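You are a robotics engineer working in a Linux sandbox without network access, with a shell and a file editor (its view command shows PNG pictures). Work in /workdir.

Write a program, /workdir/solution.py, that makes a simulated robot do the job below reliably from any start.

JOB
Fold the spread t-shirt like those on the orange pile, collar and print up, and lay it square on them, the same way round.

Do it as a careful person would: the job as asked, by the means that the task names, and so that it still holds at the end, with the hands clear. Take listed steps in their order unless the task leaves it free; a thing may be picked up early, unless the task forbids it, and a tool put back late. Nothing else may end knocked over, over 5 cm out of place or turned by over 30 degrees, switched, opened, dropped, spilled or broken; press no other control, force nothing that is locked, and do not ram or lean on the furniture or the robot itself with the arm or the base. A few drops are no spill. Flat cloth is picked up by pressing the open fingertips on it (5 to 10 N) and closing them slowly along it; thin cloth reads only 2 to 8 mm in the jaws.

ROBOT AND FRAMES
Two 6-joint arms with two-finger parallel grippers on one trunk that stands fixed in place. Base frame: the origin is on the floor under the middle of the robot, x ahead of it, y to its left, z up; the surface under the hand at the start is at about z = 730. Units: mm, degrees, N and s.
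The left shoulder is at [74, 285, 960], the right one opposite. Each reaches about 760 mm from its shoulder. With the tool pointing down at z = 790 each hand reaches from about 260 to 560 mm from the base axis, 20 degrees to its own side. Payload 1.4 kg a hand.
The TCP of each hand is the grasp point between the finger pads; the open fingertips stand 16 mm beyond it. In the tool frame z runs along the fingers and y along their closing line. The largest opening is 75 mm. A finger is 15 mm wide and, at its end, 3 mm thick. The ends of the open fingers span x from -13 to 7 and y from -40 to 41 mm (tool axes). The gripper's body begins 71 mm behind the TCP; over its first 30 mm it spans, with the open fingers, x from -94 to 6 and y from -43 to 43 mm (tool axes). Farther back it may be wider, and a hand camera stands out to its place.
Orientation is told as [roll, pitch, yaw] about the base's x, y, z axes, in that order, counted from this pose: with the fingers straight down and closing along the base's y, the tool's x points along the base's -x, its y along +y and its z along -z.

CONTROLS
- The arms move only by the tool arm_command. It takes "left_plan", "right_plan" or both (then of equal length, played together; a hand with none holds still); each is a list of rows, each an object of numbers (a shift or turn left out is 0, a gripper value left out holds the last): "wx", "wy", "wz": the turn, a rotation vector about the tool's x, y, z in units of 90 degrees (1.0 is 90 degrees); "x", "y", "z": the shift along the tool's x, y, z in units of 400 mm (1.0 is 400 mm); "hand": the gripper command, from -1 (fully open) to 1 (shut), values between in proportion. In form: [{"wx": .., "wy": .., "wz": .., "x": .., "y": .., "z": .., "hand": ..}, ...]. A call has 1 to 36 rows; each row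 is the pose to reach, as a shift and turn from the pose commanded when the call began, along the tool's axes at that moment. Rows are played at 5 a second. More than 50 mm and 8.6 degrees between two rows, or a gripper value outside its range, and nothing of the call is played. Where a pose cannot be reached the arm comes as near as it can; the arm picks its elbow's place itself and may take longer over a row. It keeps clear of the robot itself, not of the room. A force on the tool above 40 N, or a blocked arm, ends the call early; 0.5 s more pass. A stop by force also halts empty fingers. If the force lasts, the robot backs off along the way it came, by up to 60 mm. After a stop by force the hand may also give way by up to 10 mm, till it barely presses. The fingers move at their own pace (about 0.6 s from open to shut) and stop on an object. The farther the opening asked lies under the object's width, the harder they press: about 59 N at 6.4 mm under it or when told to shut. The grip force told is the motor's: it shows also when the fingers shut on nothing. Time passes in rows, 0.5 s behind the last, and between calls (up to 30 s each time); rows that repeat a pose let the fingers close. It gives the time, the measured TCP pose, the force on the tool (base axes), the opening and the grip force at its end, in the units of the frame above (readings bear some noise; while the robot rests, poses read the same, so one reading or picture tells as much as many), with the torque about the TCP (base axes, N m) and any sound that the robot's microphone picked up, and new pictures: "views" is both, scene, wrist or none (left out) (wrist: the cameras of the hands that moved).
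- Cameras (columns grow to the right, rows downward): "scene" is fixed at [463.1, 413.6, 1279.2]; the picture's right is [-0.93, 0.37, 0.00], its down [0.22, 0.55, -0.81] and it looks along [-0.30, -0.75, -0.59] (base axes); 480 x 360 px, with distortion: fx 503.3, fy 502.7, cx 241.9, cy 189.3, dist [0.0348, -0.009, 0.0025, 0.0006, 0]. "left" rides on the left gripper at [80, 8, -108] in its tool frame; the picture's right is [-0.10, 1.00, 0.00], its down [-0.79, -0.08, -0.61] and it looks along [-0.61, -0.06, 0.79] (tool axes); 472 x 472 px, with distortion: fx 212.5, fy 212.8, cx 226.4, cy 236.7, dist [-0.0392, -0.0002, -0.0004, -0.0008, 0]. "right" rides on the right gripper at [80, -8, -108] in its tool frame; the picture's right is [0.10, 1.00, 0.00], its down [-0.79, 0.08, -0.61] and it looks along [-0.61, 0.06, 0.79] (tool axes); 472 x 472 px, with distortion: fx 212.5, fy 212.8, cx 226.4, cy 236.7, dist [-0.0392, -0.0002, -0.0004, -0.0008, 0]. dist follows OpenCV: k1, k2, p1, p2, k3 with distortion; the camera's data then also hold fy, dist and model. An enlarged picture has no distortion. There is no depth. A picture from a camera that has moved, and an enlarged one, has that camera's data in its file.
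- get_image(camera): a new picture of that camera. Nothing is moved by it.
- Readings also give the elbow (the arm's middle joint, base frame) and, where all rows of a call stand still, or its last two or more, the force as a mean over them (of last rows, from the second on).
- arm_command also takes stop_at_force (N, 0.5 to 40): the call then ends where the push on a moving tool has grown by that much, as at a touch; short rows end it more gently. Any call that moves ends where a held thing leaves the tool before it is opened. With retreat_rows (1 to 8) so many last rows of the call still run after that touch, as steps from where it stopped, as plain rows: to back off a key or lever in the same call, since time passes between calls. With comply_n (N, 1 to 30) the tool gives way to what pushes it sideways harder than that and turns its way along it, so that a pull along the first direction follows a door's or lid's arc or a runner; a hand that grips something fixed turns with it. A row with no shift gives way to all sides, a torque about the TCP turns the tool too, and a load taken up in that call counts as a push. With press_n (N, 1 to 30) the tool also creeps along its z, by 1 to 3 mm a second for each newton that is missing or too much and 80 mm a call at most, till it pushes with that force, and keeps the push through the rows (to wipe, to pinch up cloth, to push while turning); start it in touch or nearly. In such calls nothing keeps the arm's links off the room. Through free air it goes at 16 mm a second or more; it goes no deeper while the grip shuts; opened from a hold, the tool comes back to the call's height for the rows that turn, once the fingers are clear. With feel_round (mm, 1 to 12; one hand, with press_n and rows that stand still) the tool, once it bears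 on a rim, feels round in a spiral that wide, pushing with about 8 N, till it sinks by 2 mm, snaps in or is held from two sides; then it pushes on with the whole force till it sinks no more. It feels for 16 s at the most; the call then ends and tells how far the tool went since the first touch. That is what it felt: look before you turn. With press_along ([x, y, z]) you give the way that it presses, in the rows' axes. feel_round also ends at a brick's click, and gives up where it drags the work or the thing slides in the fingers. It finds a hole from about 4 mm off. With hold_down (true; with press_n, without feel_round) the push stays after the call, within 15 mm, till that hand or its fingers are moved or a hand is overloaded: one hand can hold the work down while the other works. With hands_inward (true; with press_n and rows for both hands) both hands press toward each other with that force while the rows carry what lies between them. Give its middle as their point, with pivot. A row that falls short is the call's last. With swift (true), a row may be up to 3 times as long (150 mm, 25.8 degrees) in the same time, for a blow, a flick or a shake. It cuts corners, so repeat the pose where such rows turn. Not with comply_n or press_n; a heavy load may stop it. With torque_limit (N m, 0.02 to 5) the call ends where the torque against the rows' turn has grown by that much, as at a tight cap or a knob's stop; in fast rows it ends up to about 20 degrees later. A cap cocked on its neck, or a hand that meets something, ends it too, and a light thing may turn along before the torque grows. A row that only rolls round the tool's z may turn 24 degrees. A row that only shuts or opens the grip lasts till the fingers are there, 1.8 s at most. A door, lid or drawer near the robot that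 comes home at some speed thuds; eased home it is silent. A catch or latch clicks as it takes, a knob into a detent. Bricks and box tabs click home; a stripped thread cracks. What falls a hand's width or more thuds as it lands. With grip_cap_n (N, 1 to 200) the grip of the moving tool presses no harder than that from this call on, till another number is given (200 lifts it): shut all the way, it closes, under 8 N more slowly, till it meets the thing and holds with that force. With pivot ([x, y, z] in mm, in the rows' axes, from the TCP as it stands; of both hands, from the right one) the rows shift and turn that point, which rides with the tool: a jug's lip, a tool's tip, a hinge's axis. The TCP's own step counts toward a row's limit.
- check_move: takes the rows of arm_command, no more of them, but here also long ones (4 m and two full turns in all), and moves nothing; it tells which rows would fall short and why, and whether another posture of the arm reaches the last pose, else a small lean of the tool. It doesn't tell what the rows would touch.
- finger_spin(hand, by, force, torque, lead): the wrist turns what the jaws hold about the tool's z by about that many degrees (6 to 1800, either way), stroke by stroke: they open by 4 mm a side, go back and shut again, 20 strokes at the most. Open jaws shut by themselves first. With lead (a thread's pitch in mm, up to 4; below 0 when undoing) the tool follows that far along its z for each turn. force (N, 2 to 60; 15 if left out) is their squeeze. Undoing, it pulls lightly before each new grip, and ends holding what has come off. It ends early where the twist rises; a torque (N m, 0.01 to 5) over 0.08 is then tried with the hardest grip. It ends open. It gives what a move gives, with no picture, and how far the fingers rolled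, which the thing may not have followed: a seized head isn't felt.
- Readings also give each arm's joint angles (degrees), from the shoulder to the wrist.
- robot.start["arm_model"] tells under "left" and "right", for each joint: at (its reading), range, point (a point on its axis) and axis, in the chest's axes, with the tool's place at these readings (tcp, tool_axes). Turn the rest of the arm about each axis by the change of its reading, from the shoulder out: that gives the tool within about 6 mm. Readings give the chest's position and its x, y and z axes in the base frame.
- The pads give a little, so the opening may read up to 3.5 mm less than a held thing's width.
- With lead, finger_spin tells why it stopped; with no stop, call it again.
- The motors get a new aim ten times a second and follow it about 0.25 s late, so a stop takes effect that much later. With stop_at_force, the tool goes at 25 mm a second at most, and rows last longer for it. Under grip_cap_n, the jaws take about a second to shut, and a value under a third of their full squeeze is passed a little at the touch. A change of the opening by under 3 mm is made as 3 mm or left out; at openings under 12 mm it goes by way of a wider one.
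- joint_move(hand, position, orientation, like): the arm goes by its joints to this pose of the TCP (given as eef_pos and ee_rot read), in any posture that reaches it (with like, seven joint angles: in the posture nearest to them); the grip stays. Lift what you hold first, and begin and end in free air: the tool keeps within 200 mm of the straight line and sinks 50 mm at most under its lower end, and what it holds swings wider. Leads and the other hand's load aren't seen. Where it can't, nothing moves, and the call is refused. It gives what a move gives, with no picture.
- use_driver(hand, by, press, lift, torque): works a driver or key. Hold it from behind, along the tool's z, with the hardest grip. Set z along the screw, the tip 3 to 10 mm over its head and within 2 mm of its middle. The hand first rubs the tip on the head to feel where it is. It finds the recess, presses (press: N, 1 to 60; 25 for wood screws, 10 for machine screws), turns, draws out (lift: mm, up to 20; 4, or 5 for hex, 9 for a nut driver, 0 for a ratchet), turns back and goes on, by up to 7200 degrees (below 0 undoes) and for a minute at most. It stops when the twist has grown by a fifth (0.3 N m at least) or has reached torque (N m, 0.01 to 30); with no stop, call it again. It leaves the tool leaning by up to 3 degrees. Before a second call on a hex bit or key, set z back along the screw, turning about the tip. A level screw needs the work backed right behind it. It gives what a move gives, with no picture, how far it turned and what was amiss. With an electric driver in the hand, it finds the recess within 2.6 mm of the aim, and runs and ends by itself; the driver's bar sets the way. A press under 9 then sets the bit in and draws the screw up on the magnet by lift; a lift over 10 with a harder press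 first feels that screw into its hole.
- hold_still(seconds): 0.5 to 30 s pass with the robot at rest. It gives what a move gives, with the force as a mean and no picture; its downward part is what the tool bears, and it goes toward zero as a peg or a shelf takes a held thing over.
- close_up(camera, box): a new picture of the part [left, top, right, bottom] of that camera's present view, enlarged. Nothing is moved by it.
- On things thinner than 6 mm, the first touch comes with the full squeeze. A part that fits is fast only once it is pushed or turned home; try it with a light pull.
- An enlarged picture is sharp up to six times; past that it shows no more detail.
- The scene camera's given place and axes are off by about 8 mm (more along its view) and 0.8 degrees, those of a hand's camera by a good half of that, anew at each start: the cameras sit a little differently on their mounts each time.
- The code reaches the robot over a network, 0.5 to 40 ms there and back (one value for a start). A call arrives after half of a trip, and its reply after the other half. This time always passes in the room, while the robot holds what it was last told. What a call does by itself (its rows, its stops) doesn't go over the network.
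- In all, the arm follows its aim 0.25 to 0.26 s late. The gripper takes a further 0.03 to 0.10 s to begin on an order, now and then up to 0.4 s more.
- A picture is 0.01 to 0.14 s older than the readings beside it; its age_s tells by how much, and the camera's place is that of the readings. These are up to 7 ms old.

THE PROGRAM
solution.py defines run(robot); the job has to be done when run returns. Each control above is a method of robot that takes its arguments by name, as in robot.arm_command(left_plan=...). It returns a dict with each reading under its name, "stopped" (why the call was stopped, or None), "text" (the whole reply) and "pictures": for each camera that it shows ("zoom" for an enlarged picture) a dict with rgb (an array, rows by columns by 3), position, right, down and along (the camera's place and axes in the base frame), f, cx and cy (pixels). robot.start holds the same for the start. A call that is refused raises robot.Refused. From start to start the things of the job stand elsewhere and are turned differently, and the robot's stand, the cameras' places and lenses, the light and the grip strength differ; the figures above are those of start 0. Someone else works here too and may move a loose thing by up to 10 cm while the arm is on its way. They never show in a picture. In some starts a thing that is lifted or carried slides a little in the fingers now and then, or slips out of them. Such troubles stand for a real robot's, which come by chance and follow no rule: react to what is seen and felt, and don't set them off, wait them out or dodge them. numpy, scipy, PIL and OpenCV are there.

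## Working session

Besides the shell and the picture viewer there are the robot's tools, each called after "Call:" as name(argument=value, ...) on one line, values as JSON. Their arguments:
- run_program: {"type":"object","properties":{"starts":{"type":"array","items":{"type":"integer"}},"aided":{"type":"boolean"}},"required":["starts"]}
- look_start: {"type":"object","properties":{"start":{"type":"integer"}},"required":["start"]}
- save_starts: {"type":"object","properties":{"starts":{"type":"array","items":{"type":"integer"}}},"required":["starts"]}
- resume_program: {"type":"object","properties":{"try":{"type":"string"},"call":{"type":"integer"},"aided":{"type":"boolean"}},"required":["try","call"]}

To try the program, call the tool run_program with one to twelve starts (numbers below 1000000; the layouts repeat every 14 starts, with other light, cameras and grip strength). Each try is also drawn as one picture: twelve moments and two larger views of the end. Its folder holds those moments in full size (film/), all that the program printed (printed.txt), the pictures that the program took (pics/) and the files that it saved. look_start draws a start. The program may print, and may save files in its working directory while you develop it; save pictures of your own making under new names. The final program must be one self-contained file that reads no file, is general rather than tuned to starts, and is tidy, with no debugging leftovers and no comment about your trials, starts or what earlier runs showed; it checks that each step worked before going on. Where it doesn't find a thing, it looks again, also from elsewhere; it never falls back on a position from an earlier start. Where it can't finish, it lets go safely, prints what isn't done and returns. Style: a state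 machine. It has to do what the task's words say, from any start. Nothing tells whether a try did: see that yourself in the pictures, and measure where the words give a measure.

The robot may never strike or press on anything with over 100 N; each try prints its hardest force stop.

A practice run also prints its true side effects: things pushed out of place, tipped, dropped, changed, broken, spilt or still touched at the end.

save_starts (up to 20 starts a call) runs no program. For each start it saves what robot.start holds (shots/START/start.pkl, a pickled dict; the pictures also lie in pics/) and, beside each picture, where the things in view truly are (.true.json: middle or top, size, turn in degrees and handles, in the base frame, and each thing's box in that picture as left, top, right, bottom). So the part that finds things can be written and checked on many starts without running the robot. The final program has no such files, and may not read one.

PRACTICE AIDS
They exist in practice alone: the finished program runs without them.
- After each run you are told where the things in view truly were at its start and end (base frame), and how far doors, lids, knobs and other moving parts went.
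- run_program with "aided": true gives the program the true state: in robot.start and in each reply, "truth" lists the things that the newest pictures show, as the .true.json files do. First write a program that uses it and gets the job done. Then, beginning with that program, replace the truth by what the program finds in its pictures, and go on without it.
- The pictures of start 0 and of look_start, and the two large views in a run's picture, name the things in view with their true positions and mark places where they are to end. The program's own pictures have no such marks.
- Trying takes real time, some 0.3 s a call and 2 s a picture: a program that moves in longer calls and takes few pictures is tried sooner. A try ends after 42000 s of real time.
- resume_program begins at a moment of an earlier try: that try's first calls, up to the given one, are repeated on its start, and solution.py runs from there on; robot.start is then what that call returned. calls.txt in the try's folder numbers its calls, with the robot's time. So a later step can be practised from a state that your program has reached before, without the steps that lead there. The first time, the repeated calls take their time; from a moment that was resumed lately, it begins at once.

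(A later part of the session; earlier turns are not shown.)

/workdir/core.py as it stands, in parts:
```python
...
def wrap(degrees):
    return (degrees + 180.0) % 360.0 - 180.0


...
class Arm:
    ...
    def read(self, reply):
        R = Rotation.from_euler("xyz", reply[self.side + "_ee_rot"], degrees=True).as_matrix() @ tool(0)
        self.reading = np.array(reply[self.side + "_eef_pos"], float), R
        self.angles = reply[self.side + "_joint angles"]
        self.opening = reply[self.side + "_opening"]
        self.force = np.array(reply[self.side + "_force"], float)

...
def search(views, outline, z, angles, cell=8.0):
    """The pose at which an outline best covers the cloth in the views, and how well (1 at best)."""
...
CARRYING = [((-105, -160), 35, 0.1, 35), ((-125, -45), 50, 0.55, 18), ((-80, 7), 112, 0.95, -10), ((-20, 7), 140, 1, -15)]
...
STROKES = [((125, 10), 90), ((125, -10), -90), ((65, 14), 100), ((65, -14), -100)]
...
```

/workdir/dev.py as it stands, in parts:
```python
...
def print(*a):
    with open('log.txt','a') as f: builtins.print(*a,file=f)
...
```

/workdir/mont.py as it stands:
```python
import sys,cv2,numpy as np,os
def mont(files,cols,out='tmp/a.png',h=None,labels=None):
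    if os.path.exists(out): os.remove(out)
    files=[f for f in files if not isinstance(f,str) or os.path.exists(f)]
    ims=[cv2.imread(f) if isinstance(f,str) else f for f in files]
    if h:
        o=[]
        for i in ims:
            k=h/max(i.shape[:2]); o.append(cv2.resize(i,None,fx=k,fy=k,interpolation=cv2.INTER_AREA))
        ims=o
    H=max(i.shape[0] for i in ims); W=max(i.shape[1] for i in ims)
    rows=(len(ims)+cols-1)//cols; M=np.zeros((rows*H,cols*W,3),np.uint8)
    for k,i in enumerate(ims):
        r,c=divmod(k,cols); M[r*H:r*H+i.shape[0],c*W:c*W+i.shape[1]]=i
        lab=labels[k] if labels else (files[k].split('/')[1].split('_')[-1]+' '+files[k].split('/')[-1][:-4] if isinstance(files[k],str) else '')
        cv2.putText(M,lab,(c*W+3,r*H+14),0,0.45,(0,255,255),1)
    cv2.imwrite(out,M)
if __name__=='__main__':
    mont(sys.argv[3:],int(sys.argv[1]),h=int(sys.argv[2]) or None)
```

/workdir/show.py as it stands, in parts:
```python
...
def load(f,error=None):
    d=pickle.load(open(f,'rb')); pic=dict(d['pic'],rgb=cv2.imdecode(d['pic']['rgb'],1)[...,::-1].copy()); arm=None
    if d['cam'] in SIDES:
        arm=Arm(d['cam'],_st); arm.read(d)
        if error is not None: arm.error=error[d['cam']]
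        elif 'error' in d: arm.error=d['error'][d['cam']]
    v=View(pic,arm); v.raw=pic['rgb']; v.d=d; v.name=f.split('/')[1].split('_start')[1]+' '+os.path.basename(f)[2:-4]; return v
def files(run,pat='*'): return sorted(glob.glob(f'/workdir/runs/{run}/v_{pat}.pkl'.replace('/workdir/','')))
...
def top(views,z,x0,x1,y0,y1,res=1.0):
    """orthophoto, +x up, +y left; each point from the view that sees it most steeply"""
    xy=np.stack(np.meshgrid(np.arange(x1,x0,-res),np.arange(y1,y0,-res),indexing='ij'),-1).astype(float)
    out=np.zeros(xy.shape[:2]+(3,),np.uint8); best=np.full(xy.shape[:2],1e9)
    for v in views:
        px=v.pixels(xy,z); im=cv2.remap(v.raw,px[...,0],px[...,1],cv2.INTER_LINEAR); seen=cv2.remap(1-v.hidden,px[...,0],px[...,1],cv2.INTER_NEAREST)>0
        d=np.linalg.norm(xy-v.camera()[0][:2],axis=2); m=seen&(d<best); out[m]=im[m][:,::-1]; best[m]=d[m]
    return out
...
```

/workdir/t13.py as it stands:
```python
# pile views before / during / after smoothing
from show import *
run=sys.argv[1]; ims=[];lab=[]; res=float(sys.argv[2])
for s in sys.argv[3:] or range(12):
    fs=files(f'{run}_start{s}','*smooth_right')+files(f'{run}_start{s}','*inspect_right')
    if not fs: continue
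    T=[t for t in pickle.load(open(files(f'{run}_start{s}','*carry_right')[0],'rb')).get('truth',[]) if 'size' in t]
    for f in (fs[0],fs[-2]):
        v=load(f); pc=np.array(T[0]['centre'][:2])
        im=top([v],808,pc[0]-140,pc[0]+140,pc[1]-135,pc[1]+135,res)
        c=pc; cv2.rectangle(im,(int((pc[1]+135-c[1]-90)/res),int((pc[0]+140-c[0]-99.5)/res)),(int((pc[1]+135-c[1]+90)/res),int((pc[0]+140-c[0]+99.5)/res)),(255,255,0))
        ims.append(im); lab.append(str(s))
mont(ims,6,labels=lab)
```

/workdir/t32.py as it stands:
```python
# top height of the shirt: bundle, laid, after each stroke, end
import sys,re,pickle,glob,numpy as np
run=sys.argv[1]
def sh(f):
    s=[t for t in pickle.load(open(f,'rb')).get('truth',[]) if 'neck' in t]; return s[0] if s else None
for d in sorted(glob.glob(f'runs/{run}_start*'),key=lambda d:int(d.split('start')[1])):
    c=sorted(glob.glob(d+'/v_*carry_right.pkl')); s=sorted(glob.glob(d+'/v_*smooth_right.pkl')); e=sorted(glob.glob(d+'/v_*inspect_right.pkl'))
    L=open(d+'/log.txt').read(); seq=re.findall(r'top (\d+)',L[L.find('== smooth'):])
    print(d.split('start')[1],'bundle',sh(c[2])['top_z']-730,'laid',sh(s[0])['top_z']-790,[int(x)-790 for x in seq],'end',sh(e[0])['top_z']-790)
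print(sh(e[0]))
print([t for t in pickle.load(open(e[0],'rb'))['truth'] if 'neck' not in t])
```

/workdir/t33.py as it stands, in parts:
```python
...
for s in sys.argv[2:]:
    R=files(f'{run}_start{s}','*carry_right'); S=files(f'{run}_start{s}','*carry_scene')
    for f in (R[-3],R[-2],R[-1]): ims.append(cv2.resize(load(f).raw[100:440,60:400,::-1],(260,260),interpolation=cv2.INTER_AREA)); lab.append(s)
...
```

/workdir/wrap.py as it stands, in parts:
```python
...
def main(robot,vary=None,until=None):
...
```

View /workdir/tmp/a.png

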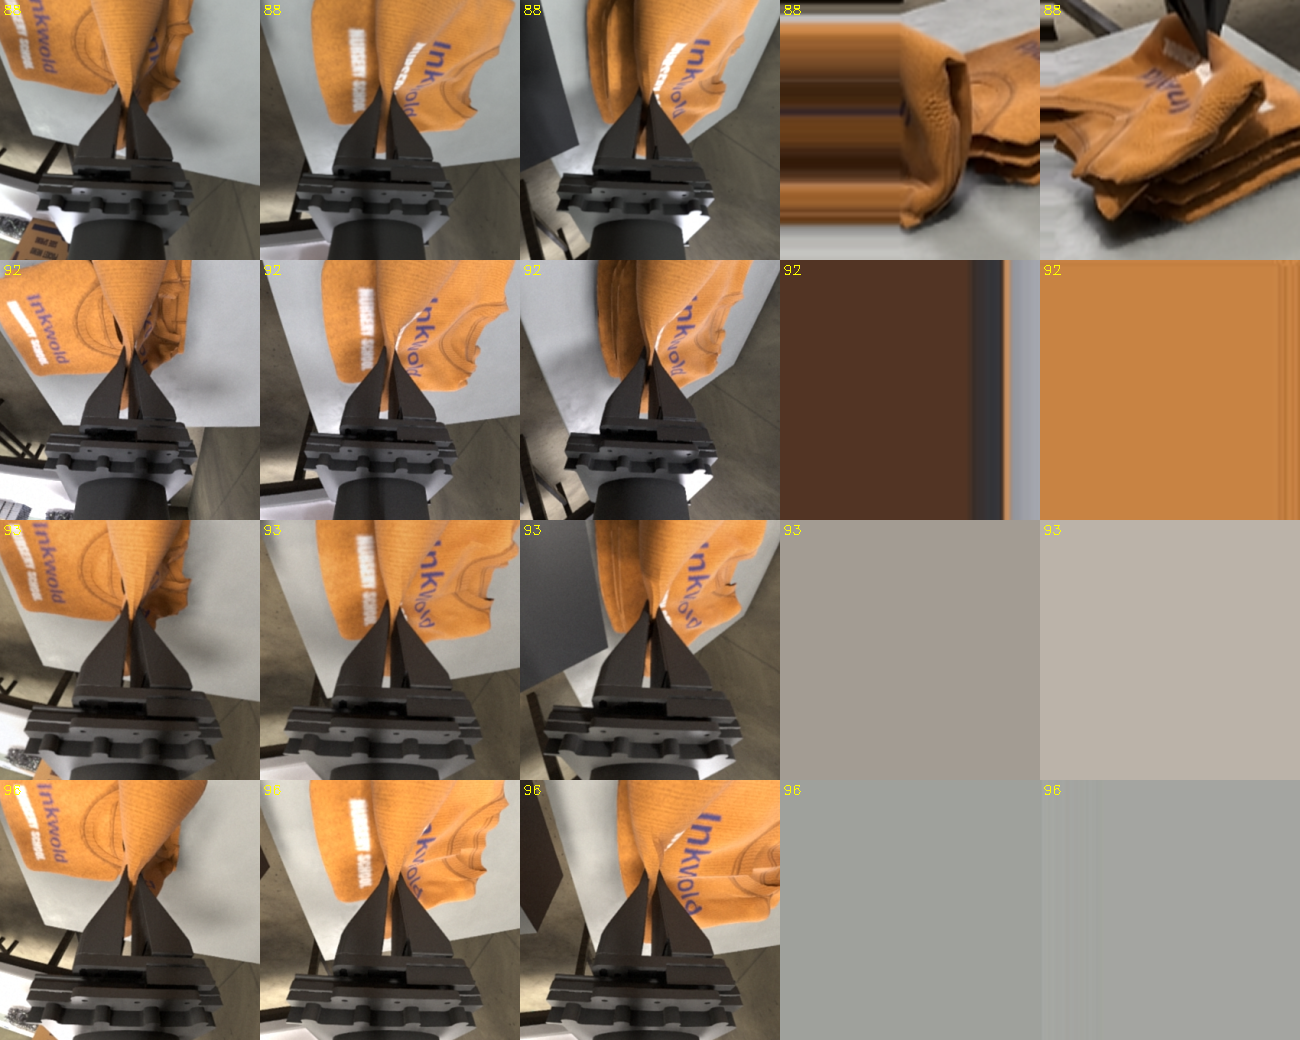

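```bash
cd /workdir && for s in 87 88 89 90 91 92 93 95 96; do n=$(grep '== carry' runs/024_start$s/log.txt | awk '{print $NF}'); m=$(grep '== smooth' runs/024_start$s/log.txt | awk '{print $NF}'); echo $s $n $m "$(grep "^$n " runs/024_start$s/calls.txt)" $(python -c "
import pickle,glob;print(pickle.load(open(glob.glob('runs/024_start$s/state_*_carry.pkl')[0],'rb'))[0])") $(grep '> pile' runs/024_start$s/log.txt | tail -1); done; cat p3_vision.py; cat mock.py
```

```text
87 128 159 128 147.7 s arm_command 147.7 > pile [ 500.5 -326. -180.3 190. 161.5 786.1] 1.0
88 113 145 113 127.7 s arm_command 127.7 > pile [ 399.5 -482.5 -179.6 191.2 163. 786.2] 1.0
89 114 146 114 126.7 s arm_command 126.7 > pile [ 506.2 -377.8 -179.9 190.2 162.4 785.9] 1.0
90 121 152 121 136.9 s arm_command 136.9 > pile [ 494.3 -326.2 -179.6 189.9 161.6 786.1] 1.0
91 111 142 111 130.0 s arm_command 130.0 > pile [ 416.4 -364.1 -179. 189.9 162.7 786.1] 1.0
92 122 153 122 137.6 s arm_command 137.6 > pile [ 455.2 -426.1 -180.1 189.7 162.9 786. ] 1.0
93 111 142 111 128.6 s arm_command 128.6 > pile [ 403.9 -467.2 -179. 191.3 163.5 786.1] 1.0
95 125 157 125 144.2 s arm_command 144.2 > pile [ 453.7 -373.4 -179.5 189.4 162.2 786. ] 1.0
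96 114 146 114 123.9 s arm_command 123.9 > pile [ 408.6 -424.2 -179.6 192.1 164.3 786.2] 1.0

# ---------------------------------------------------------------- pictures

ARM_SPREAD = np.array([1.0, 1.0, 1.8, 2.5, 2.2, 2.2, 0.6, 0.6, 0.6, 4.0, 4.0, 4.0])
HAND_VIEW_SPREAD = np.array([0.5, 0.5, 0.4, 2.5, 2.5, 2.5])
SCENE_VIEW_SPREAD = np.array([0.7, 0.7, 0.7, 7.0, 7.0, 7.0])
FINGER_OUTLINES = ([(155, 190), (192, 190), (188, 300), (30, 310), (70, 265)],
                   [(268, 190), (305, 190), (385, 265), (420, 310), (268, 300)])
SHUT_FINGER_OUTLINE = [(185, 188), (275, 188), (360, 300), (100, 300)]


class View:
    """One picture: its orange patches, their outlines as rays, and the camera's place."""

    def __init__(self, picture, arm=None):
        self.arm = arm
        self.origin = np.array(picture["position"], float)
        self.axes = np.array([picture["right"], picture["down"], picture["along"]], float).T
        self.lens = np.array([[picture["f"], 0, picture["cx"]],
                              [0, picture.get("fy", picture["f"]), picture["cy"]], [0, 0, 1]])
        self.distortion = np.array(picture.get("dist", np.zeros(5)), float)
        self.rgb = cv2.GaussianBlur(picture["rgb"].astype(np.float32), (0, 0), 0.7)
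        self.hidden = np.zeros(self.rgb.shape[:2], np.uint8)
        self.spread = SCENE_VIEW_SPREAD
        if arm:
            self.spread = HAND_VIEW_SPREAD
            R = arm.reading[1]
            mount = np.block([[R, np.zeros((3, 3))], [np.zeros((3, 3)), R]])
            self.coupling = np.hstack([arm.twists(*arm.reading, self.origin), mount])
            self.hidden[298:] = 1
            for outline in FINGER_OUTLINES if arm.opening > 70 else [SHUT_FINGER_OUTLINE]:
                cv2.fillPoly(self.hidden, [np.array(outline)], 1)
            if 15 < arm.opening <= 70:
                cv2.fillPoly(self.hidden, [cv2.convexHull(np.vstack(FINGER_OUTLINES))], 1)
        orange = self.orange()
        contours = [c for c in cv2.findContours(orange, cv2.RETR_EXTERNAL, cv2.CHAIN_APPROX_NONE)[0]
                    if cv2.contourArea(c) > 200]
        self.cloth = cv2.drawContours(np.zeros_like(orange), contours, -1, 1, -1)
        self.printed = cv2.erode(self.cloth, np.ones((7, 7), np.uint8)) & (1 - orange)
        self.edge = self.rays(np.vstack([np.zeros((0, 2))] + [self.refine(c[:, 0]) for c in contours])[::3])

    def orange(self):
        """The pixels that are much warmer than the grey table; glare pales the cloth, so bright ones need less."""
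        red, green, blue = np.moveaxis(self.rgb, 2, 0)
        warmth = (red - blue) / (red + green + blue + 12)
        grey = (warmth < 0.14) & (red + green + blue > 200) & (self.hidden == 0)
        cast = np.median(warmth[grey]) if grey.sum() > 500 else 0.0
        least = cast + np.interp(red, [40, 100, 190, 235], [0.25, 0.19, 0.165, 0.125])
        found = (warmth > least) & (red > 1.08 * green) & (self.hidden == 0)
        return cv2.morphologyEx(found.astype(np.uint8), cv2.MORPH_OPEN, np.ones((3, 3), np.uint8))

    def refine(self, contour):
        """Sub-pixel points where the cloth borders on the table."""
        along = (np.roll(contour, -3, 0) - np.roll(contour, 3, 0)).astype(float)
        normal = along[:, ::-1] * [-1, 1] / (np.linalg.norm(along, axis=1)[:, None] + 1e-9)
        steps = np.arange(-4, 4.1, 0.5)
        grid = (contour[:, None] + normal[:, None] * steps[:, None]).astype(np.float32)
        profile = cv2.remap(self.rgb, grid[..., 0], grid[..., 1], cv2.INTER_LINEAR)
        inner, outer = profile[:, :3].mean(1), profile[:, -2:].mean(1)
        cast = (outer[:, 0] + 3) / (outer[:, 2] + 3)
        tint = profile[..., 0] - np.clip(cast, 0.6, 1.6)[:, None] * profile[..., 2]
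        high, low = tint[:, :3].mean(1), tint[:, -2:].mean(1)
        share = np.clip((tint - low[:, None]) / np.maximum(high - low, 1)[:, None], 0, 1)
        offset = steps[0] - 0.25 + 0.5 * share.sum(1)
        fringe = cv2.dilate(np.pad(self.hidden, 1, constant_values=1), np.ones((9, 9), np.uint8))[1:-1, 1:-1]
        good = ((high - low > 15) & (cast < 1.6) & (np.abs(offset) < 2.5) & (outer.sum(1) > 0.4 * inner.sum(1))
                & (fringe[contour[:, 1], contour[:, 0]] == 0))
        return (contour + normal * offset[:, None])[good]

    def rays(self, pixels):
        if len(pixels) == 0:
            return np.zeros((0, 3))
        flat = cv2.undistortPoints(np.asarray(pixels, float).reshape(-1, 1, 2), self.lens, self.distortion)[:, 0]
        return np.c_[flat, np.ones(len(flat))]

    def error(self):
        return self.coupling @ self.arm.error if self.arm else np.zeros(6)

    def camera(self, error=None):
        error = self.error() if error is None else error
        return self.origin + error[3:], turn(error[:3]) @ self.axes

    def ground(self, rays, z, error=None):
        """Where rays meet the level z."""
        origin, axes = self.camera(error)
        d = rays @ axes.T
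        return origin[:2] + d[:, :2] * ((z - origin[2]) / np.minimum(d[:, 2:], -0.02))

    def pixels(self, xy, z):
        """Where points on the level z appear; far off the picture if they are out of view."""
        origin, axes = self.camera()
        d = (np.concatenate([xy, np.full_like(xy[..., :1], z)], axis=-1) - origin) @ axes
        flat = d[..., :2] / np.maximum(d[..., 2:], 1.0)
        r2 = (flat ** 2).sum(-1, keepdims=True)
        k1, k2 = self.distortion[:2]
        pixel = flat * (1 + k1 * r2 + k2 * r2 ** 2) * self.lens.diagonal()[:2] + self.lens[:2, 2]
        pixel[(r2[..., 0] > 3.5) | (d[..., 2] < 1)] = -9
        return pixel.astype(np.float32)

    def sample(self, image, xy, z):
        """The image's values at a grid of points on the level z, and which of them are in sight."""
        pixel = self.pixels(xy, z)
        return tuple(cv2.remap(layer, pixel[..., 0], pixel[..., 1], cv2.INTER_NEAREST)
                     for layer in (image, 1 - self.hidden))

    def evidence(self, xy, z):
        """1 where the grid shows cloth, -1 where it shows something else, 0 where it is hidden."""
        cloth, seen = self.sample(self.cloth, xy, z)
        return (2.0 * cloth - 1) * seen

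    def ignore(self, polygon, z):
        """Forget what lies within or close to a polygon."""
        height, width = self.hidden.shape
        rows, columns = np.mgrid[2:height:4, 2:width:4]
        near = depth_in(polygon, self.ground(self.rays(np.c_[columns.ravel(), rows.ravel()]), z)) > -20
        near = cv2.resize(near.reshape(rows.shape).astype(np.uint8), (width, height), interpolation=cv2.INTER_NEAREST)
        self.hidden |= near
        self.cloth &= 1 - near
        self.edge = self.edge[depth_in(polygon, self.ground(self.edge, z)) <= -20]

    def keep_edges(self, polygon, z):
        """Forget the outline points that lie outside a polygon."""
        self.edge = self.edge[depth_in(polygon, self.ground(self.edge, z)) > 0]

    def border(self, point, outward, z):
        """How far beyond a point the cloth ends in this direction, or None if that is not in sight."""
        steps = np.arange(-45, 45, 0.5)
        seen = self.evidence(grid(np.r_[point, bearing(outward)], steps, np.array([-6.0, 0.0, 6.0])), z).mean(1)
        ends = [i for i in range(10, len(steps) - 16) if seen[i - 10:i].min() > 0 and seen[i + 3:i + 16].max() < 0
                and seen[i] <= 0]
        return min(steps[ends], key=abs) if ends else None

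    def ink(self, centre, z, radius=80.0):
        """The middle of the print that lies near a point, or None."""
        xy = grid(np.r_[centre, 0], *[np.arange(-radius, radius, 1.5)] * 2)
        found = (self.sample(self.printed, xy, z)[0] > 0) & (np.linalg.norm(xy - centre, axis=2) < radius)
        return xy[found].mean(0) if found.sum() > 60 else None


def depth_in(polygon, points):
    """How far inside a polygon each point lies; negative outside."""
    outline = polygon.astype(np.float32)
    return np.array([cv2.pointPolygonTest(outline, (float(x), float(y)), True) for x, y in points])


def grid(pose, us, vs):
    return place(pose, np.stack(np.meshgrid(us, vs, indexing="ij"), axis=-1))


def nearest_on(polygon, points):
    """For each point: the nearest side, the place along it, that side's normal and the distance."""
    sides = np.roll(polygon, -1, 0) - polygon
    share = np.clip(((points[:, None] - polygon) * sides).sum(2) / ((sides ** 2).sum(1) + 1e-9), 0, 1)
    away = points[:, None] - polygon - share[..., None] * sides
    side = (away ** 2).sum(2).argmin(1)
    every = np.arange(len(points))
    away = away[every, side]
    distance = np.linalg.norm(away, axis=1)
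    return side, share[every, side][:, None], away / (distance[:, None] + 1e-9), distance


def fit(shape, guess, spread, views, learn=False, rough=12.0):
    """Fit shape(parameters) -> (polygon, z) to the outlines in the views.

    Each camera may be a little off; with learn, the arms' calibration is fitted too.  Returns
    the parameters, the calibration and each view's share of outline points that agree.
    """
    n = len(guess)
    arms = sorted({view.arm for view in views if view.arm and learn}, key=lambda arm: arm.side)
    column = {arm: n + 6 * len(views) + 12 * k for k, arm in enumerate(arms)}
    prior = np.concatenate([guess, np.zeros(6 * len(views) + 12 * len(arms))])
    weight = np.concatenate([spread] + [view.spread for view in views] + [ARM_SPREAD] * len(arms)) ** -2.0
    x = prior.copy()
    for arm in arms:
        x[column[arm]:column[arm] + 12] = arm.error
    for scale in np.r_[np.geomspace(rough, 1.0, 9), 1.0, 1.0]:
        polygon, z = shape(x[:n])
        moved = [shape(x[:n] + 0.01 * step) for step in np.eye(n)]
        normal_matrix, slope, agree = np.diag(weight), weight * (x - prior), []
        for k, view in enumerate(views):
            own = slice(n + 6 * k, n + 6 * k + 6)
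            shared = slice(column[view.arm], column[view.arm] + 12) if view.arm in column else None
            error = x[own] + (view.coupling @ x[shared] if shared else view.error())
            points = view.ground(view.edge, z, error)
            side, share, normal, distance = nearest_on(polygon, points)
            origin = view.camera(error)[0]
            ray = np.c_[points - origin[:2], np.full(len(points), z - origin[2])]
            lean = (ray[:, :2] * normal).sum(1) / ray[:, 2]
            plane = np.c_[normal, -lean]
            per_pixel = np.linalg.norm(ray, axis=1) * np.linalg.norm(plane, axis=1) / view.lens[0, 0]
            J = np.zeros((len(points), len(x)))
            J[:, own] = np.c_[np.radians(np.cross(ray, plane)), plane]
            if shared:
                J[:, shared] = J[:, own] @ view.coupling
            for i, (other, other_z) in enumerate(moved):
                change = (other - polygon) / 0.01
                change = change[side] * (1 - share) + change[(side + 1) % len(polygon)] * share
                J[:, i] = lean * (other_z - z) / 0.01 - (change * normal).sum(1)
            near = distance < 25 + 4 * scale
            noise = np.hypot(per_pixel, 0.8)
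            w = near / (1 + (distance / noise / scale) ** 2) / (noise * max(1.5, scale)) ** 2
            normal_matrix += J.T @ (J * w[:, None])
            slope += J.T @ (w * distance)
            agree.append(np.sum(distance < 2.5 * noise) / max(near.sum(), 15))
        x -= np.linalg.solve(normal_matrix, slope)
    return x[:n], {arm: x[column[arm]:column[arm] + 12] for arm in arms}, np.array(agree)


def likeness(views, polygon, z, reach=np.inf):
    """How well an outline parts cloth from table in a band along it, within reach of the cameras: 1 at best."""
    low, high = polygon.min(0) - 40, polygon.max(0) + 40
    xy = grid(np.zeros(3), np.arange(low[0], high[0], 7.0), np.arange(low[1], high[1], 7.0))
    depth = depth_in(polygon, xy.reshape(-1, 2)).reshape(xy.shape[:2])
    wanted = np.sign(depth) * ((np.abs(depth) > 10) & (np.abs(depth) < 40))
    votes = np.array([wanted * view.evidence(xy, z) * (np.linalg.norm(xy - view.origin[:2], axis=2) < reach)
                      for view in views])
    return float(np.mean([(side * votes).sum() / max(np.abs(side * votes).sum(), 1) for side in (wanted > 0, wanted < 0)]))


def mirrored(half, other=None):
    other = half if other is None else other
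    return np.vstack([half, other[:0:-1] * [1, -1]])


def folded_half(top, bottom):
    """Half the pattern with its side folded in along a line from v = top (u = 0) to v = bottom (hem)."""
    u = np.interp(top + (bottom - top) * 0.06, PATTERN[2:7, 1], PATTERN[2:7, 0])
    return np.vstack([PATTERN[:4], [(u, top + (bottom - top) * u / LENGTH), (LENGTH, bottom)]])


def spread_shape(p):
    return place(p, mirrored(PATTERN)), CLOTH


def flipped_shape(p):
    """The shirt with the side at negative v folded in."""
    return place(p, mirrored(PATTERN, folded_half(p[3], p[4]))), CLOTH + 1


def strip_shape(p):
    return place(p, mirrored(folded_half(p[5], p[6]), folded_half(p[3], p[4]))), CLOTH + 4


def folded_shape(p):
    """A shirt folded in two: its pose, then its length, its width and the height of its outline."""
    half = np.vstack([folded_half(p[4] / 2, p[4] / 2)[:-1], (p[3], p[4] / 2)])
    return place(p, mirrored(half)), p[5]


def search(views, outline, z, angles, cell=8.0):
    """The pose at which an outline best covers the cloth in the views, and how well (1 at best)."""
    xs, ys = np.arange(0, 950, cell), np.arange(-850, 850, cell)
    seen = sum(view.evidence(grid(np.zeros(3), xs, ys), z) for view in views)
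    seen = np.clip(seen, -1, 1).astype(np.float32)
    centre, size, best = outline.mean(0), int(340 / cell), (-np.inf, None)
    for angle in angles:
        corners = place(np.array([0, 0, angle]), outline - centre) / cell + size
        inside = cv2.fillPoly(np.zeros((2 * size + 1,) * 2, np.uint8), [np.round(corners[:, ::-1]).astype(np.int32)], 1)
        ring = cv2.dilate(inside, np.ones((9, 9), np.uint8)) - inside
        kernel = inside.astype(np.float32) - ring
        score = cv2.filter2D(seen, -1, kernel / np.abs(kernel).sum(), borderType=cv2.BORDER_CONSTANT)
        i, j = np.unravel_index(score.argmax(), score.shape)
        if score[i, j] > best[0]:
            best = score[i, j], np.r_[place(np.array([xs[i], ys[j], angle]), -centre), angle]
    return best[1], best[0]

import pickle,sys,copy,traceback
import core,os
if os.environ.get('VARY'): import solution
from core import *
np.set_printoptions(precision=0,suppress=True,linewidth=200)
L=pickle.load(open('tmp/layouts.pkl','rb'))
class Refused(Exception): pass
class Mock:
    Refused=Refused
    def __init__(s,k):
        s.start=pickle.load(open(f'shots/{k}/start.pkl','rb')); s.arms={h:Arm(h,s.start) for h in SIDES}
        s.pose={h:s.arms[h].reading for h in SIDES}; s.op={h:75. for h in SIDES}; s.t=0; s.pile=np.r_[L[k][1][0]+90,L[k][1][1],180,187,166,785.]
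        s.mount={}
        for h in SIDES:
            pic=s.start['pictures'][h]; p,R=s.pose[h]
            s.mount[h]=(R.T@(np.array(pic['position'])-p),R.T@np.array([pic['right'],pic['down'],pic['along']]).T)
        s.job=None; s.truth=L[k][0]; s.state='survey'; s.stats={}; s.calls=0; s.pics=0
    def reply(s,cams=()):
        r={'stopped':None,'text':'','time_s':s.t,'pictures':{}}
        for h in SIDES:
            p,R=s.pose[h]; r[h+'_eef_pos']=p; r[h+'_ee_rot']=Rotation.from_matrix(R@tool(0).T).as_euler('xyz',degrees=True)
            r[h+'_opening']=max(s.op[h],3.); r[h+'_force']=[0,0,max(0,(738-(p+R@FINGERTIP)[2])*.6)]; r[h+'_grip_force']=10; r[h+'_joint angles']=[0]*7
        for c in cams:
            s.pics+=1
            pic=dict(s.start['pictures'][c]); img=np.full_like(pic['rgb'],150)
            if c in SIDES:
                p,R=s.pose[c]; A=R@s.mount[c][1]; pic.update(position=p+R@s.mount[c][0],right=A[:,0],down=A[:,1],along=A[:,2])
            pic['rgb']=img; v=View(pic)
            u=np.mgrid[:img.shape[0],:img.shape[1]][::-1].reshape(2,-1).T; key=(c,)
            if key not in s.__dict__.setdefault('rays',{}): s.rays[key]=v.rays(u)
            shirt=spread_shape(s.truth) if s.state=='survey' else s.job.shape(s.job.shirt)
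            if s.state in('smooth','inspect'): s.pile[5]=820; shirt=folded_shape(s.pile)
            ink=(place(s.pile,[(100,-50),(145,-50),(145,50),(100,50)]),s.pile[5])
            for (poly,z),col in ((shirt,(220,120,50)),(folded_shape(s.pile),(220,120,50)),(ink,(90,70,140))):
                g=v.ground(s.rays[key],z); M=np.zeros((2400,2400),np.uint8); cv2.fillPoly(M,[np.round((poly+[200,1200]-0.5)*8).astype(np.int32)],1,shift=3)
                gi=np.clip(g+[200,1200],0,2399).astype(int); img.reshape(-1,3)[M[gi[:,1],gi[:,0]]>0]=col
            r['pictures'][c]=pic
        return r
    def get_image(s,camera): return {'pictures':s.reply([camera])['pictures']}
    def check_move(s,**kw): return {'text':'every row is in reach'}
    def joint_move(s,**kw): return s.reply()
    def hold_still(s,seconds): s.t+=seconds; return s.reply()
    def arm_command(s,left_plan=None,right_plan=None,views=None,**kw):
        plans={h:p for h,p in zip(SIDES,(left_plan,right_plan)) if p}; base=dict(s.pose); n=len(next(iter(plans.values()))); assert n<=36 and all(len(p)==n for p in plans.values())
        st=s.stats.setdefault(s.state,dict(gap=999,bad=0,t=0)); st['t']+=n*.2+.5; s.calls+=1
        for i in range(n):
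            for h,pl in plans.items():
                r=pl[i]; p,R=base[h]; q=(p+R@np.array([r['x'],r['y'],r['z']])*400,R@turn(np.array([r['wx'],r['wy'],r['wz']])*90))
                assert np.linalg.norm(q[0]-s.pose[h][0])<50 and np.linalg.norm(turn_of(q[1].T@s.pose[h][1]))<8.6
                s.pose[h]=q; s.op[h]=(1-r['hand'])*37.5 if 'hand' in r else s.op[h]
                a=s.arms[h].posture(*q)[0]; lim=s.arms[h].limits; c=q[0]+HAND_BALLS[:,:3]@q[1].T
                if a[2]<15 or np.any(a<lim[:,0]+1) or np.any(a>lim[:,1]-1) or np.any(np.linalg.norm(c-np.clip(c,*SHELF),axis=1)<HAND_BALLS[:,3]):
                    st['bad']+=1; st['eg']=(h,q[0].round().tolist(),a.round().tolist())
            st['gap']=min(st['gap'],round(gap(s.arms,s.pose)))
            s.__dict__.setdefault('all',[]).append((s.state,s.calls,i,dict(s.pose),dict(s.op)))
            if os.environ.get('GAP')==s.state: print(s.calls,i,round(gap(s.arms,s.pose)),[(s.pose[h][0].round().tolist(),round(np.degrees(np.arccos(-s.pose[h][1][2,2])))) for h in SIDES])
        s.t+=n*.2+.5
        return s.reply({'wrist':list(plans),'both':list(plans)+['scene'],'scene':['scene']}.get(views,()))
core.FRICTION_LAG[:]=0.01
core.Arm.resync=lambda self: setattr(self,'told',self.reading)
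for k in map(int,sys.argv[2:] or range(14)):
    if os.environ.get('VARY'): solution.vary(k)
    m=Mock(k); job=m.job=Job(m); state='survey'
    if sys.argv[1]=='v': job.note=lambda *a: print('   ',*a)
    try:
        n=0
        while state and n<14: m.state=state; state=job.step(state) if hasattr(job,'step') else getattr(job,state)(); n+=1
    except Trouble as e: print('TROUBLE',m.state,e)
    print(k,'t=%.0f calls %d pics %d'%(m.t,m.calls,m.pics),' '.join(f"{n}:{v['gap']}"+(f"!{v['bad']}{v['eg']}" if v['bad'] else '') for n,v in m.stats.items()))
    pickle.dump(m.all,open('tmp/poses.pkl','wb'))
```

```bash
cd /workdir
cat > exp.py <<'E'
"""Variants by run number, for resumed tries."""
import os,re,core
from core import *
BASE={k:getattr(core,k) for k in ('CARRYING','LAYING','STROKES','TRAIL','BITE_SLIDE','BITE_DEPTH')}
def carry(r1,r2,r3,h=140): return dict(CARRYING=[((-105,-160),35,.1,35),((-125,-45),50,.55,(35+r1)/2+5),((-80,7),h*.8,.95,r1),((-20,7),h,1,r2)],
        LAYING=[((-124,7),h-55,r3),((-59,7),55,max(r3,12)),((-20,7),26,35),((0,7),18,40)])
V={26:dict(STROKES=[],**carry(15,15,20)),
   27:dict(STROKES=[],**carry(15,15,20))}
def vary(start):
    n=int(re.search(r'(\d+)_',os.path.basename(os.getcwd())).group(1))
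    for k,x in {**BASE,**V.get(n,{})}.items(): setattr(core,k,x)
    return n,V.get(n)
E
cat > tmp/sol_exp.py <<'E'
import sys; sys.path.insert(0,'/workdir')
import wrap, exp
def run(robot): wrap.main(robot,exp.vary)
E
cp tmp/sol_exp.py solution.py
```

```text
(no output)
```

Call:
resume_program(try="024_start92", call=122, aided=true)

```text
start 92: the program ran to its end; ended at 185 s after 39 calls; force stops 0; side effects: none; picture: runs/026_start92/film.png
truly, at the start (base frame, mm): orange t-shirt middle [467.0, -4.0, 732.0], its own corners (two of the hem, then the upper outer ends) [[635.0, -195.0, 732.0], [700.0, 99.0, 732.0], [418.0, 242.0, 733.0], [319.0, -207.0, 733.0]], the middle of its top edge [291.0, 35.0, 732.0], 100% lying open; folded orange t-shirt middle [362.0, -421.0, 781.0], turned -90.0 degrees; folded orange t-shirt middle [368.0, -423.0, 760.0], turned -89.0 degrees; folded orange t-shirt middle [362.0, -418.0, 740.0], turned -91.0 degrees
truly, at the end (base frame, mm): orange t-shirt middle [352.0, -421.0, 803.0], its own corners (two of the hem, then the upper outer ends) [[460.0, -400.0, 803.0], [458.0, -455.0, 802.0], [366.0, -387.0, 810.0], [359.0, -419.0, 795.0]], the middle of its top edge [428.0, -435.0, 797.0], 30% lying open; folded orange t-shirt middle [362.0, -421.0, 781.0], turned -90.0 degrees; folded orange t-shirt middle [368.0, -423.0, 760.0], turned -89.0 degrees; folded orange t-shirt middle [362.0, -418.0, 740.0], turned -91.0 degrees
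Done: the shirt lies on the pile, its size off by 17 mm and its edges by up to 18 mm
end None t=185 real=379
```

Call:
resume_program(try="024_start96", call=114, aided=true)

```text
start 96: the program ran to its end; ended at 173 s after 40 calls; force stops 0; side effects: none; picture: runs/027_start96/film.png
truly, at the start (base frame, mm): orange t-shirt middle [428.0, 1.0, 732.0], its own corners (two of the hem, then the upper outer ends) [[590.0, -195.0, 732.0], [664.0, 97.0, 732.0], [387.0, 249.0, 733.0], [274.0, -197.0, 733.0]], the middle of its top edge [254.0, 45.0, 732.0], 100% lying open; folded orange t-shirt middle [312.0, -421.0, 781.0], turned -90.0 degrees; folded orange t-shirt middle [318.0, -423.0, 760.0], turned -89.0 degrees; folded orange t-shirt middle [312.0, -418.0, 740.0], turned -91.0 degrees
truly, at the end (base frame, mm): orange t-shirt middle [301.0, -423.0, 803.0], its own corners (two of the hem, then the upper outer ends) [[408.0, -397.0, 802.0], [415.0, -468.0, 798.0], [314.0, -391.0, 814.0], [303.0, -434.0, 797.0]], the middle of its top edge [380.0, -428.0, 805.0], 29% lying open; folded orange t-shirt middle [312.0, -421.0, 781.0], turned -90.0 degrees; folded orange t-shirt middle [318.0, -423.0, 760.0], turned -89.0 degrees; folded orange t-shirt middle [312.0, -418.0, 740.0], turned -91.0 degrees
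Done: the shirt lies on the pile, its size off by 12 mm and its edges by up to 10 mm
end None t=172 real=514
```

```bash
cd /workdir; ls -d runs/02[6-9]*; ls -l --time-style=full-iso runs/02[6-9]*/log.txt runs/02[6-9]*/core_used.py
```

```text
runs/026_start92
runs/027_start96
-rw-r--r-- 1 agent agent 64263 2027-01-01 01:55:05.859682718 +0000 runs/026_start92/core_used.py
-rw-r--r-- 1 agent agent  3038 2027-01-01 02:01:24.090708754 +0000 runs/026_start92/log.txt
-rw-r--r-- 1 agent agent 64263 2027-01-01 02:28:36.824749991 +0000 runs/027_start96/core_used.py
-rw-r--r-- 1 agent agent  3242 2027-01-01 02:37:09.966799263 +0000 runs/027_start96/log.txt
```

```bash
cd /workdir
cat > t34.py <<'E'
# laid shirt of any tries: t34.py DIR... (top view before smoothing, oblique; and after, if strokes were made)
from show import *
import re
ims=[];lab=[]
for d in sys.argv[1:]:
    fs=files(d,'*smooth_right'); es=files(d,'*inspect_right'); c=files(d,'*carry_right') or files('024_start'+d.split('start')[1],'*carry_right')
    T=[t for t in pickle.load(open(c[0],'rb'))['truth'] if 'size' in t] or [t for t in pickle.load(open(c[1],'rb'))['truth'] if 'size' in t]
    pc=np.array(T[0]['centre'][:2])
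    use=[fs[0]]+([es[-2]] if os.environ.get('AFTER') else [])
    for f in use:
        v=load(f); im=top([v],812,pc[0]-140,pc[0]+140,pc[1]-135,pc[1]+135,.88)
        cv2.rectangle(im,(int(45/.88),int(40.5/.88)),(int(225/.88),int(239.5/.88)),(255,255,0))
        t=[t for t in v.d['truth'] if 'neck' in t][0]
        ims.append(im); lab.append('%s top %d'%(d.replace('_start',' '),t['top_z']-790))
    v=load(es[-1] if os.environ.get('AFTER') else fs[min(1,len(fs)-1)]); ims.append(cv2.resize(v.raw[:270,100:360,::-1],im.shape[1::-1],interpolation=cv2.INTER_CUBIC)); lab.append('')
mont(ims,3 if os.environ.get('AFTER') else 4,labels=lab)
E
python t34.py 024_start92 026_start92 024_start96 027_start96; cat runs/026_start92/log.txt | cut -c1-170
```

```text
variant (26, {'STROKES': [], 'CARRYING': [((-105, -160), 35, 0.1, 35), ((-125, -45), 50, 0.55, 30.0), ((-80, 7), 112.0, 0.95, 15), ((-20, 7), 140, 1, 15)], 'LAYING': [((-
      T mid [463  19 743] top 778 neck [460 102 736] hem [418 112 475 123] slv [427  39 457  19]
resumed 137.6 137.6 carry
== carry after call 0
  #1 t141.2 r6 r tip[363,-417,995] err[0,-1,-1] told[-3,-3,9] F[-1,1,-2] op 74.6/0 
  #3 t143.7 r12 r tip[375,-460,928] err[2,-3,2] told[0,0,-9] F[1,0,2] op 74.6/0 
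  > pile [ 455.3 -425.9 -180.1  189.9  162.7  786. ] 1.0
  #5 t146.7 r20 r tip[471,-8,890] err[-4,4,-1] told[2,-4,-5] F[-6,-3,-2] op 74.6/0 
  #7 t148.8 r26 r tip[470,-28,887] err[0,-1,-5] told[2,2,11] F[6,3,1] op 74.6/0 
  > located [447.3 129.3 -78.5 193.4 186.7 745.6] 1.0 0.76
  #9 t151.5 r33 r tip[482,-49,835] err[-1,-2,-5] told[0,1,-6] F[0,0,1] op 74.6/0 
  > tracked right [ 0.1  3.7 -0.1] 0.98
  #11 t152.3 r36 r tip[480,-48,801] err[-3,-1,1] told[0,1,-12] F[0,0,0] op 74.6/0 
  #12 t153.0 r37 r tip[483,-47,783] err[0,0,3] told[-3,-1,-14] F[0,0,1] op 74.6/0 
  #13 t153.7 r39 r tip[481,-48,766] err[-2,-1,-1] told[-2,0,-10] F[-1,0,1] op 74.6/0 
  #14 t154.7 r41 r tip[483,-47,763] err[0,0,7] told[-8,-5,-26] F[1,0,6] op 74.4/0 
  #15 t155.4 r43 r tip[479,-47,766] err[-4,-1,-13] told[1,0,18] F[4,1,-2] op 74.6/0 
  #16 t156.1 r45 r tip[479,-48,768] err[-4,-1,1] told[5,1,5] F[3,0,-1] op 74.6/0 
  #18 t157.3 r54 r tip[476,-15,768] err[-1,0,1] told[3,3,3] F[3,0,-1] op 74.6/0 
  #19 t159.0 r84 r tip[483,-42,749] err[7,-27,-17] told[-4,-7,-14] F[0,0,2] op 4.8/13 
      T mid [463  16 743] top 776 neck [458  99 736] hem [417 111 475 122] slv [427  30 458  17]
  #20 t159.7 r98 r tip[483,-42,749] err[7,-27,-17] told[-4,-6,-13] F[-1,0,2] op 5.0/13 
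  > bite 17.92 1.14
  #22 t165.5 r221 r tip[475,-433,867] err[0,0,-3] told[0,-5,6] F[4,-1,-1] op 4.8/12 
      T mid [ 487 -421  796] top 880 neck [ 532 -425  736] hem [ 549 -383  557 -444] slv [ 493 -384  489 -420]
  #25 t168.7 r314 r tip[283,-431,809] err[-1,1,1] told[0,1,-1] F[1,0,2] op 4.8/12 
      T mid [ 352 -421  803] top 835 neck [ 428 -435  797] hem [ 459 -400  458 -455] slv [ 365 -388  359 -420]
  #28 t169.7 r338 r tip[283,-432,810] err[0,0,2] told[-1,1,-1] F[1,1,1] op 39.8/0 
  #29 t171.8 r348 r tip[251,-433,928] err[1,-2,0] told[0,1,8] F[1,0,-1] op 39.8/0 
== smooth after call 29
  #30 t175.4 r355 r tip[361,-416,994] err[0,1,-2] told[1,-2,0] F[-3,1,-2] op 74.9/0 
  #32 t177.7 r361 r tip[383,-455,924] err[0,-2,-2] told[6,-3,-2] F[-4,2,-1] op 74.9/0 
  > laid [ 4.9  3.2 -1.6  5.  17.2 30.3] 49.42 0.99
== inspect after call 33
  #34 t180.2 r367 r tip[361,-417,997] err[-1,0,0] told[-5,3,2] F[3,-2,1] op 74.9/0 
  #36 t182.6 r372 r tip[384,-452,925] err[1,0,-2] told[6,-3,-2] F[-3,2,-1] op 74.9/0 
  > laid [ 5.9  3.9 -1.5  5.6 17.2 30.3] 49.65 0.99
  #38 t185.1 r378 l tip[311,429,976] err[-3,-1,2] told[3,1,3] F[-1,-1,-1] op 36.5/0 | r tip[317,-430,975] err[2,0,0] told[-5,5,1] F[3,-2,0] op 74.9/0 
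```

View /workdir/tmp/a.png

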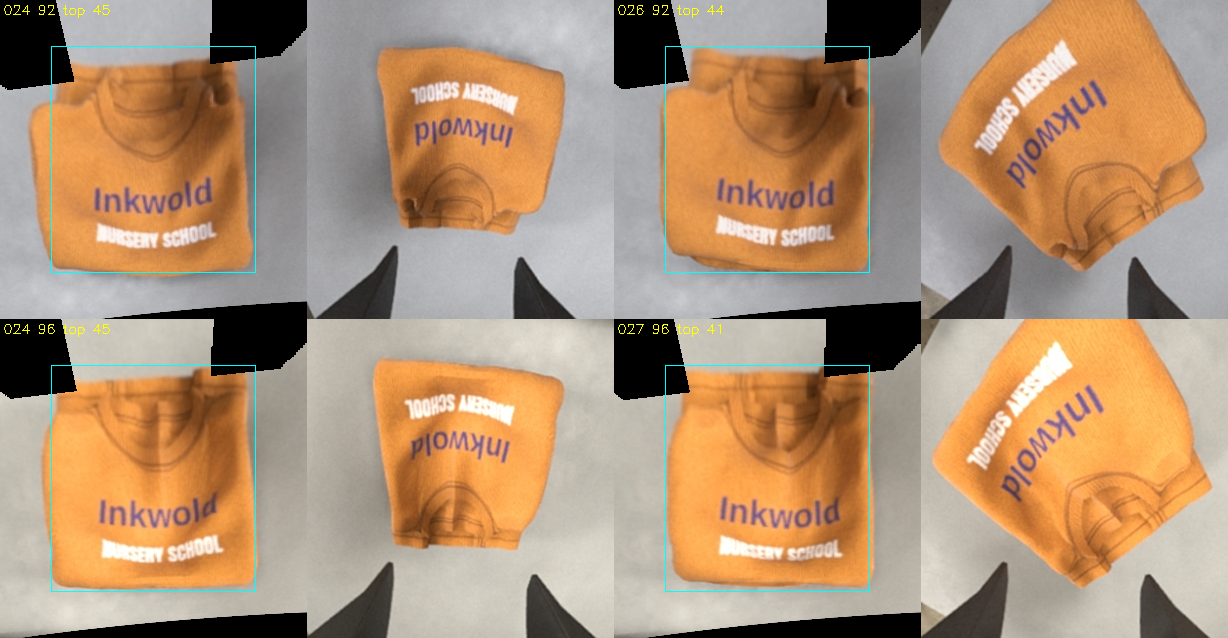

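```bash
cd /workdir && python t13.py 024 1.25 30 87 88 89 90 91 92 93 94 95 96 97; cat runs/025_start103/pics/120_right.json 2>/dev/null || ls runs/025_start103/pics | tail -32; ls shots
```

```text
082_right.json
082_right.png
083_scene.json
083_scene.png
087_left.json
087_left.png
092_left.json
092_left.png
099_right.json
099_right.png
104_right.json
104_right.png
110_left.json
110_left.png
118_right.json
118_right.png
121_right.json
121_right.png
123_right.json
123_right.png
125_right.json
125_right.png
128_right.json
128_right.png
145_right.json
145_right.png
148_right.json
148_right.png
177_right.json
177_right.png
179_right.json
179_right.png
0
1
10
11
12
13
2
3
4
5
6
7
8
9
```

View /workdir/tmp/a.png

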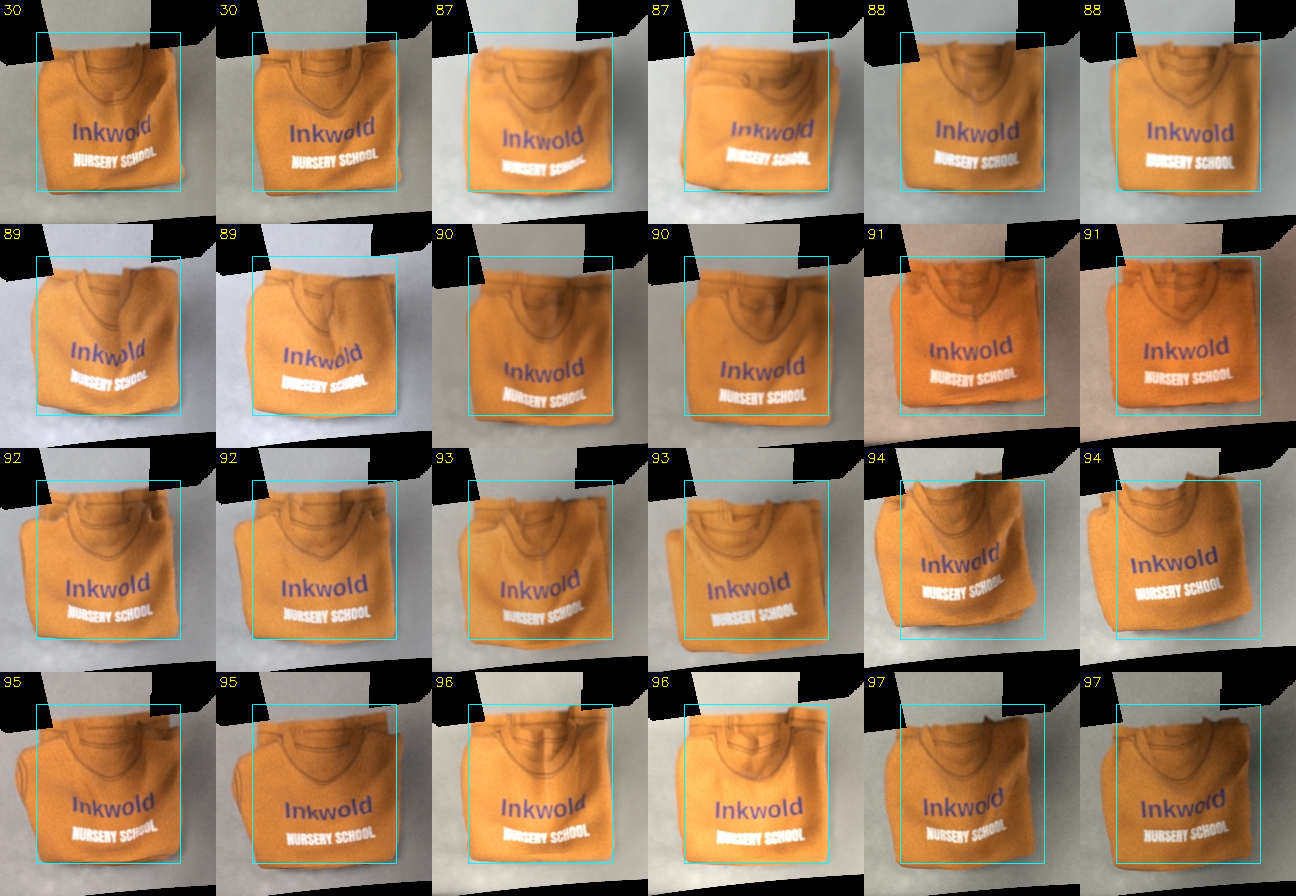

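```bash
cd /workdir && python - <<'E'
s=open('exp.py').read()
a=s.index('V={'); b=s.index('def vary')
s=s[:a]+'''NO=dict(STROKES=[])
V={28:dict(NO,**carry(15,15,20)),
   29:dict(NO),
   30:dict(NO,**carry(28,28,30)),
   31:dict(NO,**carry(15,15,20,120)),
   32:dict(NO,CARRYING=[((-105,-160),35,.1,35),((-140,-40),40,.55,30),((-135,35),60,.95,25),((-80,30),112,1,15),((-20,7),140,1,15)],LAYING=carry(15,15,20)['LAYING']),
   }
'''+s[b:]
open('exp.py','w').write(s)
E
```

```text
(no output)
```

Call:
resume_program(try="024_start89", call=114, aided=true)

```text
start 89: the program ran to its end; ended at 175 s after 40 calls; force stops 0; side effects: none; picture: runs/028_start89/film.png
truly, at the start (base frame, mm): orange t-shirt middle [509.0, 102.0, 732.0], its own corners (two of the hem, then the upper outer ends) [[728.0, -28.0, 732.0], [699.0, 271.0, 732.0], [386.0, 321.0, 733.0], [431.0, -137.0, 733.0]], the middle of its top edge [330.0, 84.0, 732.0], 100% lying open; folded orange t-shirt middle [412.0, -371.0, 781.0], turned -90.0 degrees; folded orange t-shirt middle [419.0, -373.0, 760.0], turned -89.0 degrees; folded orange t-shirt middle [413.0, -368.0, 740.0], turned -91.0 degrees
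truly, at the end (base frame, mm): orange t-shirt middle [401.0, -373.0, 804.0], its own corners (two of the hem, then the upper outer ends) [[495.0, -345.0, 800.0], [490.0, -409.0, 798.0], [451.0, -354.0, 797.0], [389.0, -353.0, 796.0]], the middle of its top edge [489.0, -383.0, 797.0], 28% lying open; folded orange t-shirt middle [412.0, -371.0, 781.0], turned -90.0 degrees; folded orange t-shirt middle [419.0, -373.0, 760.0], turned -89.0 degrees; folded orange t-shirt middle [413.0, -368.0, 740.0], turned -91.0 degrees
Done: the shirt lies on the pile, its size off by 15 mm and its edges by up to 12 mm
end None t=175 real=367
```

Call:
resume_program(try="024_start89", call=114, aided=true)

```text
start 89: the program ran to its end; ended at 176 s after 41 calls; force stops 0; side effects: none; picture: runs/029_start89/film.png
truly, at the start (base frame, mm): orange t-shirt middle [509.0, 102.0, 732.0], its own corners (two of the hem, then the upper outer ends) [[728.0, -28.0, 732.0], [699.0, 271.0, 732.0], [386.0, 321.0, 733.0], [431.0, -137.0, 733.0]], the middle of its top edge [330.0, 84.0, 732.0], 100% lying open; folded orange t-shirt middle [412.0, -371.0, 781.0], turned -90.0 degrees; folded orange t-shirt middle [419.0, -373.0, 760.0], turned -89.0 degrees; folded orange t-shirt middle [413.0, -368.0, 740.0], turned -91.0 degrees
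truly, at the end (base frame, mm): orange t-shirt middle [400.0, -373.0, 804.0], its own corners (two of the hem, then the upper outer ends) [[493.0, -344.0, 800.0], [490.0, -407.0, 798.0], [448.0, -351.0, 797.0], [386.0, -355.0, 796.0]], the middle of its top edge [488.0, -385.0, 798.0], 28% lying open; folded orange t-shirt middle [412.0, -371.0, 781.0], turned -90.0 degrees; folded orange t-shirt middle [419.0, -373.0, 760.0], turned -89.0 degrees; folded orange t-shirt middle [413.0, -368.0, 740.0], turned -91.0 degrees
Done: the shirt lies on the pile, its size off by 13 mm and its edges by up to 10 mm
end None t=176 real=383
```

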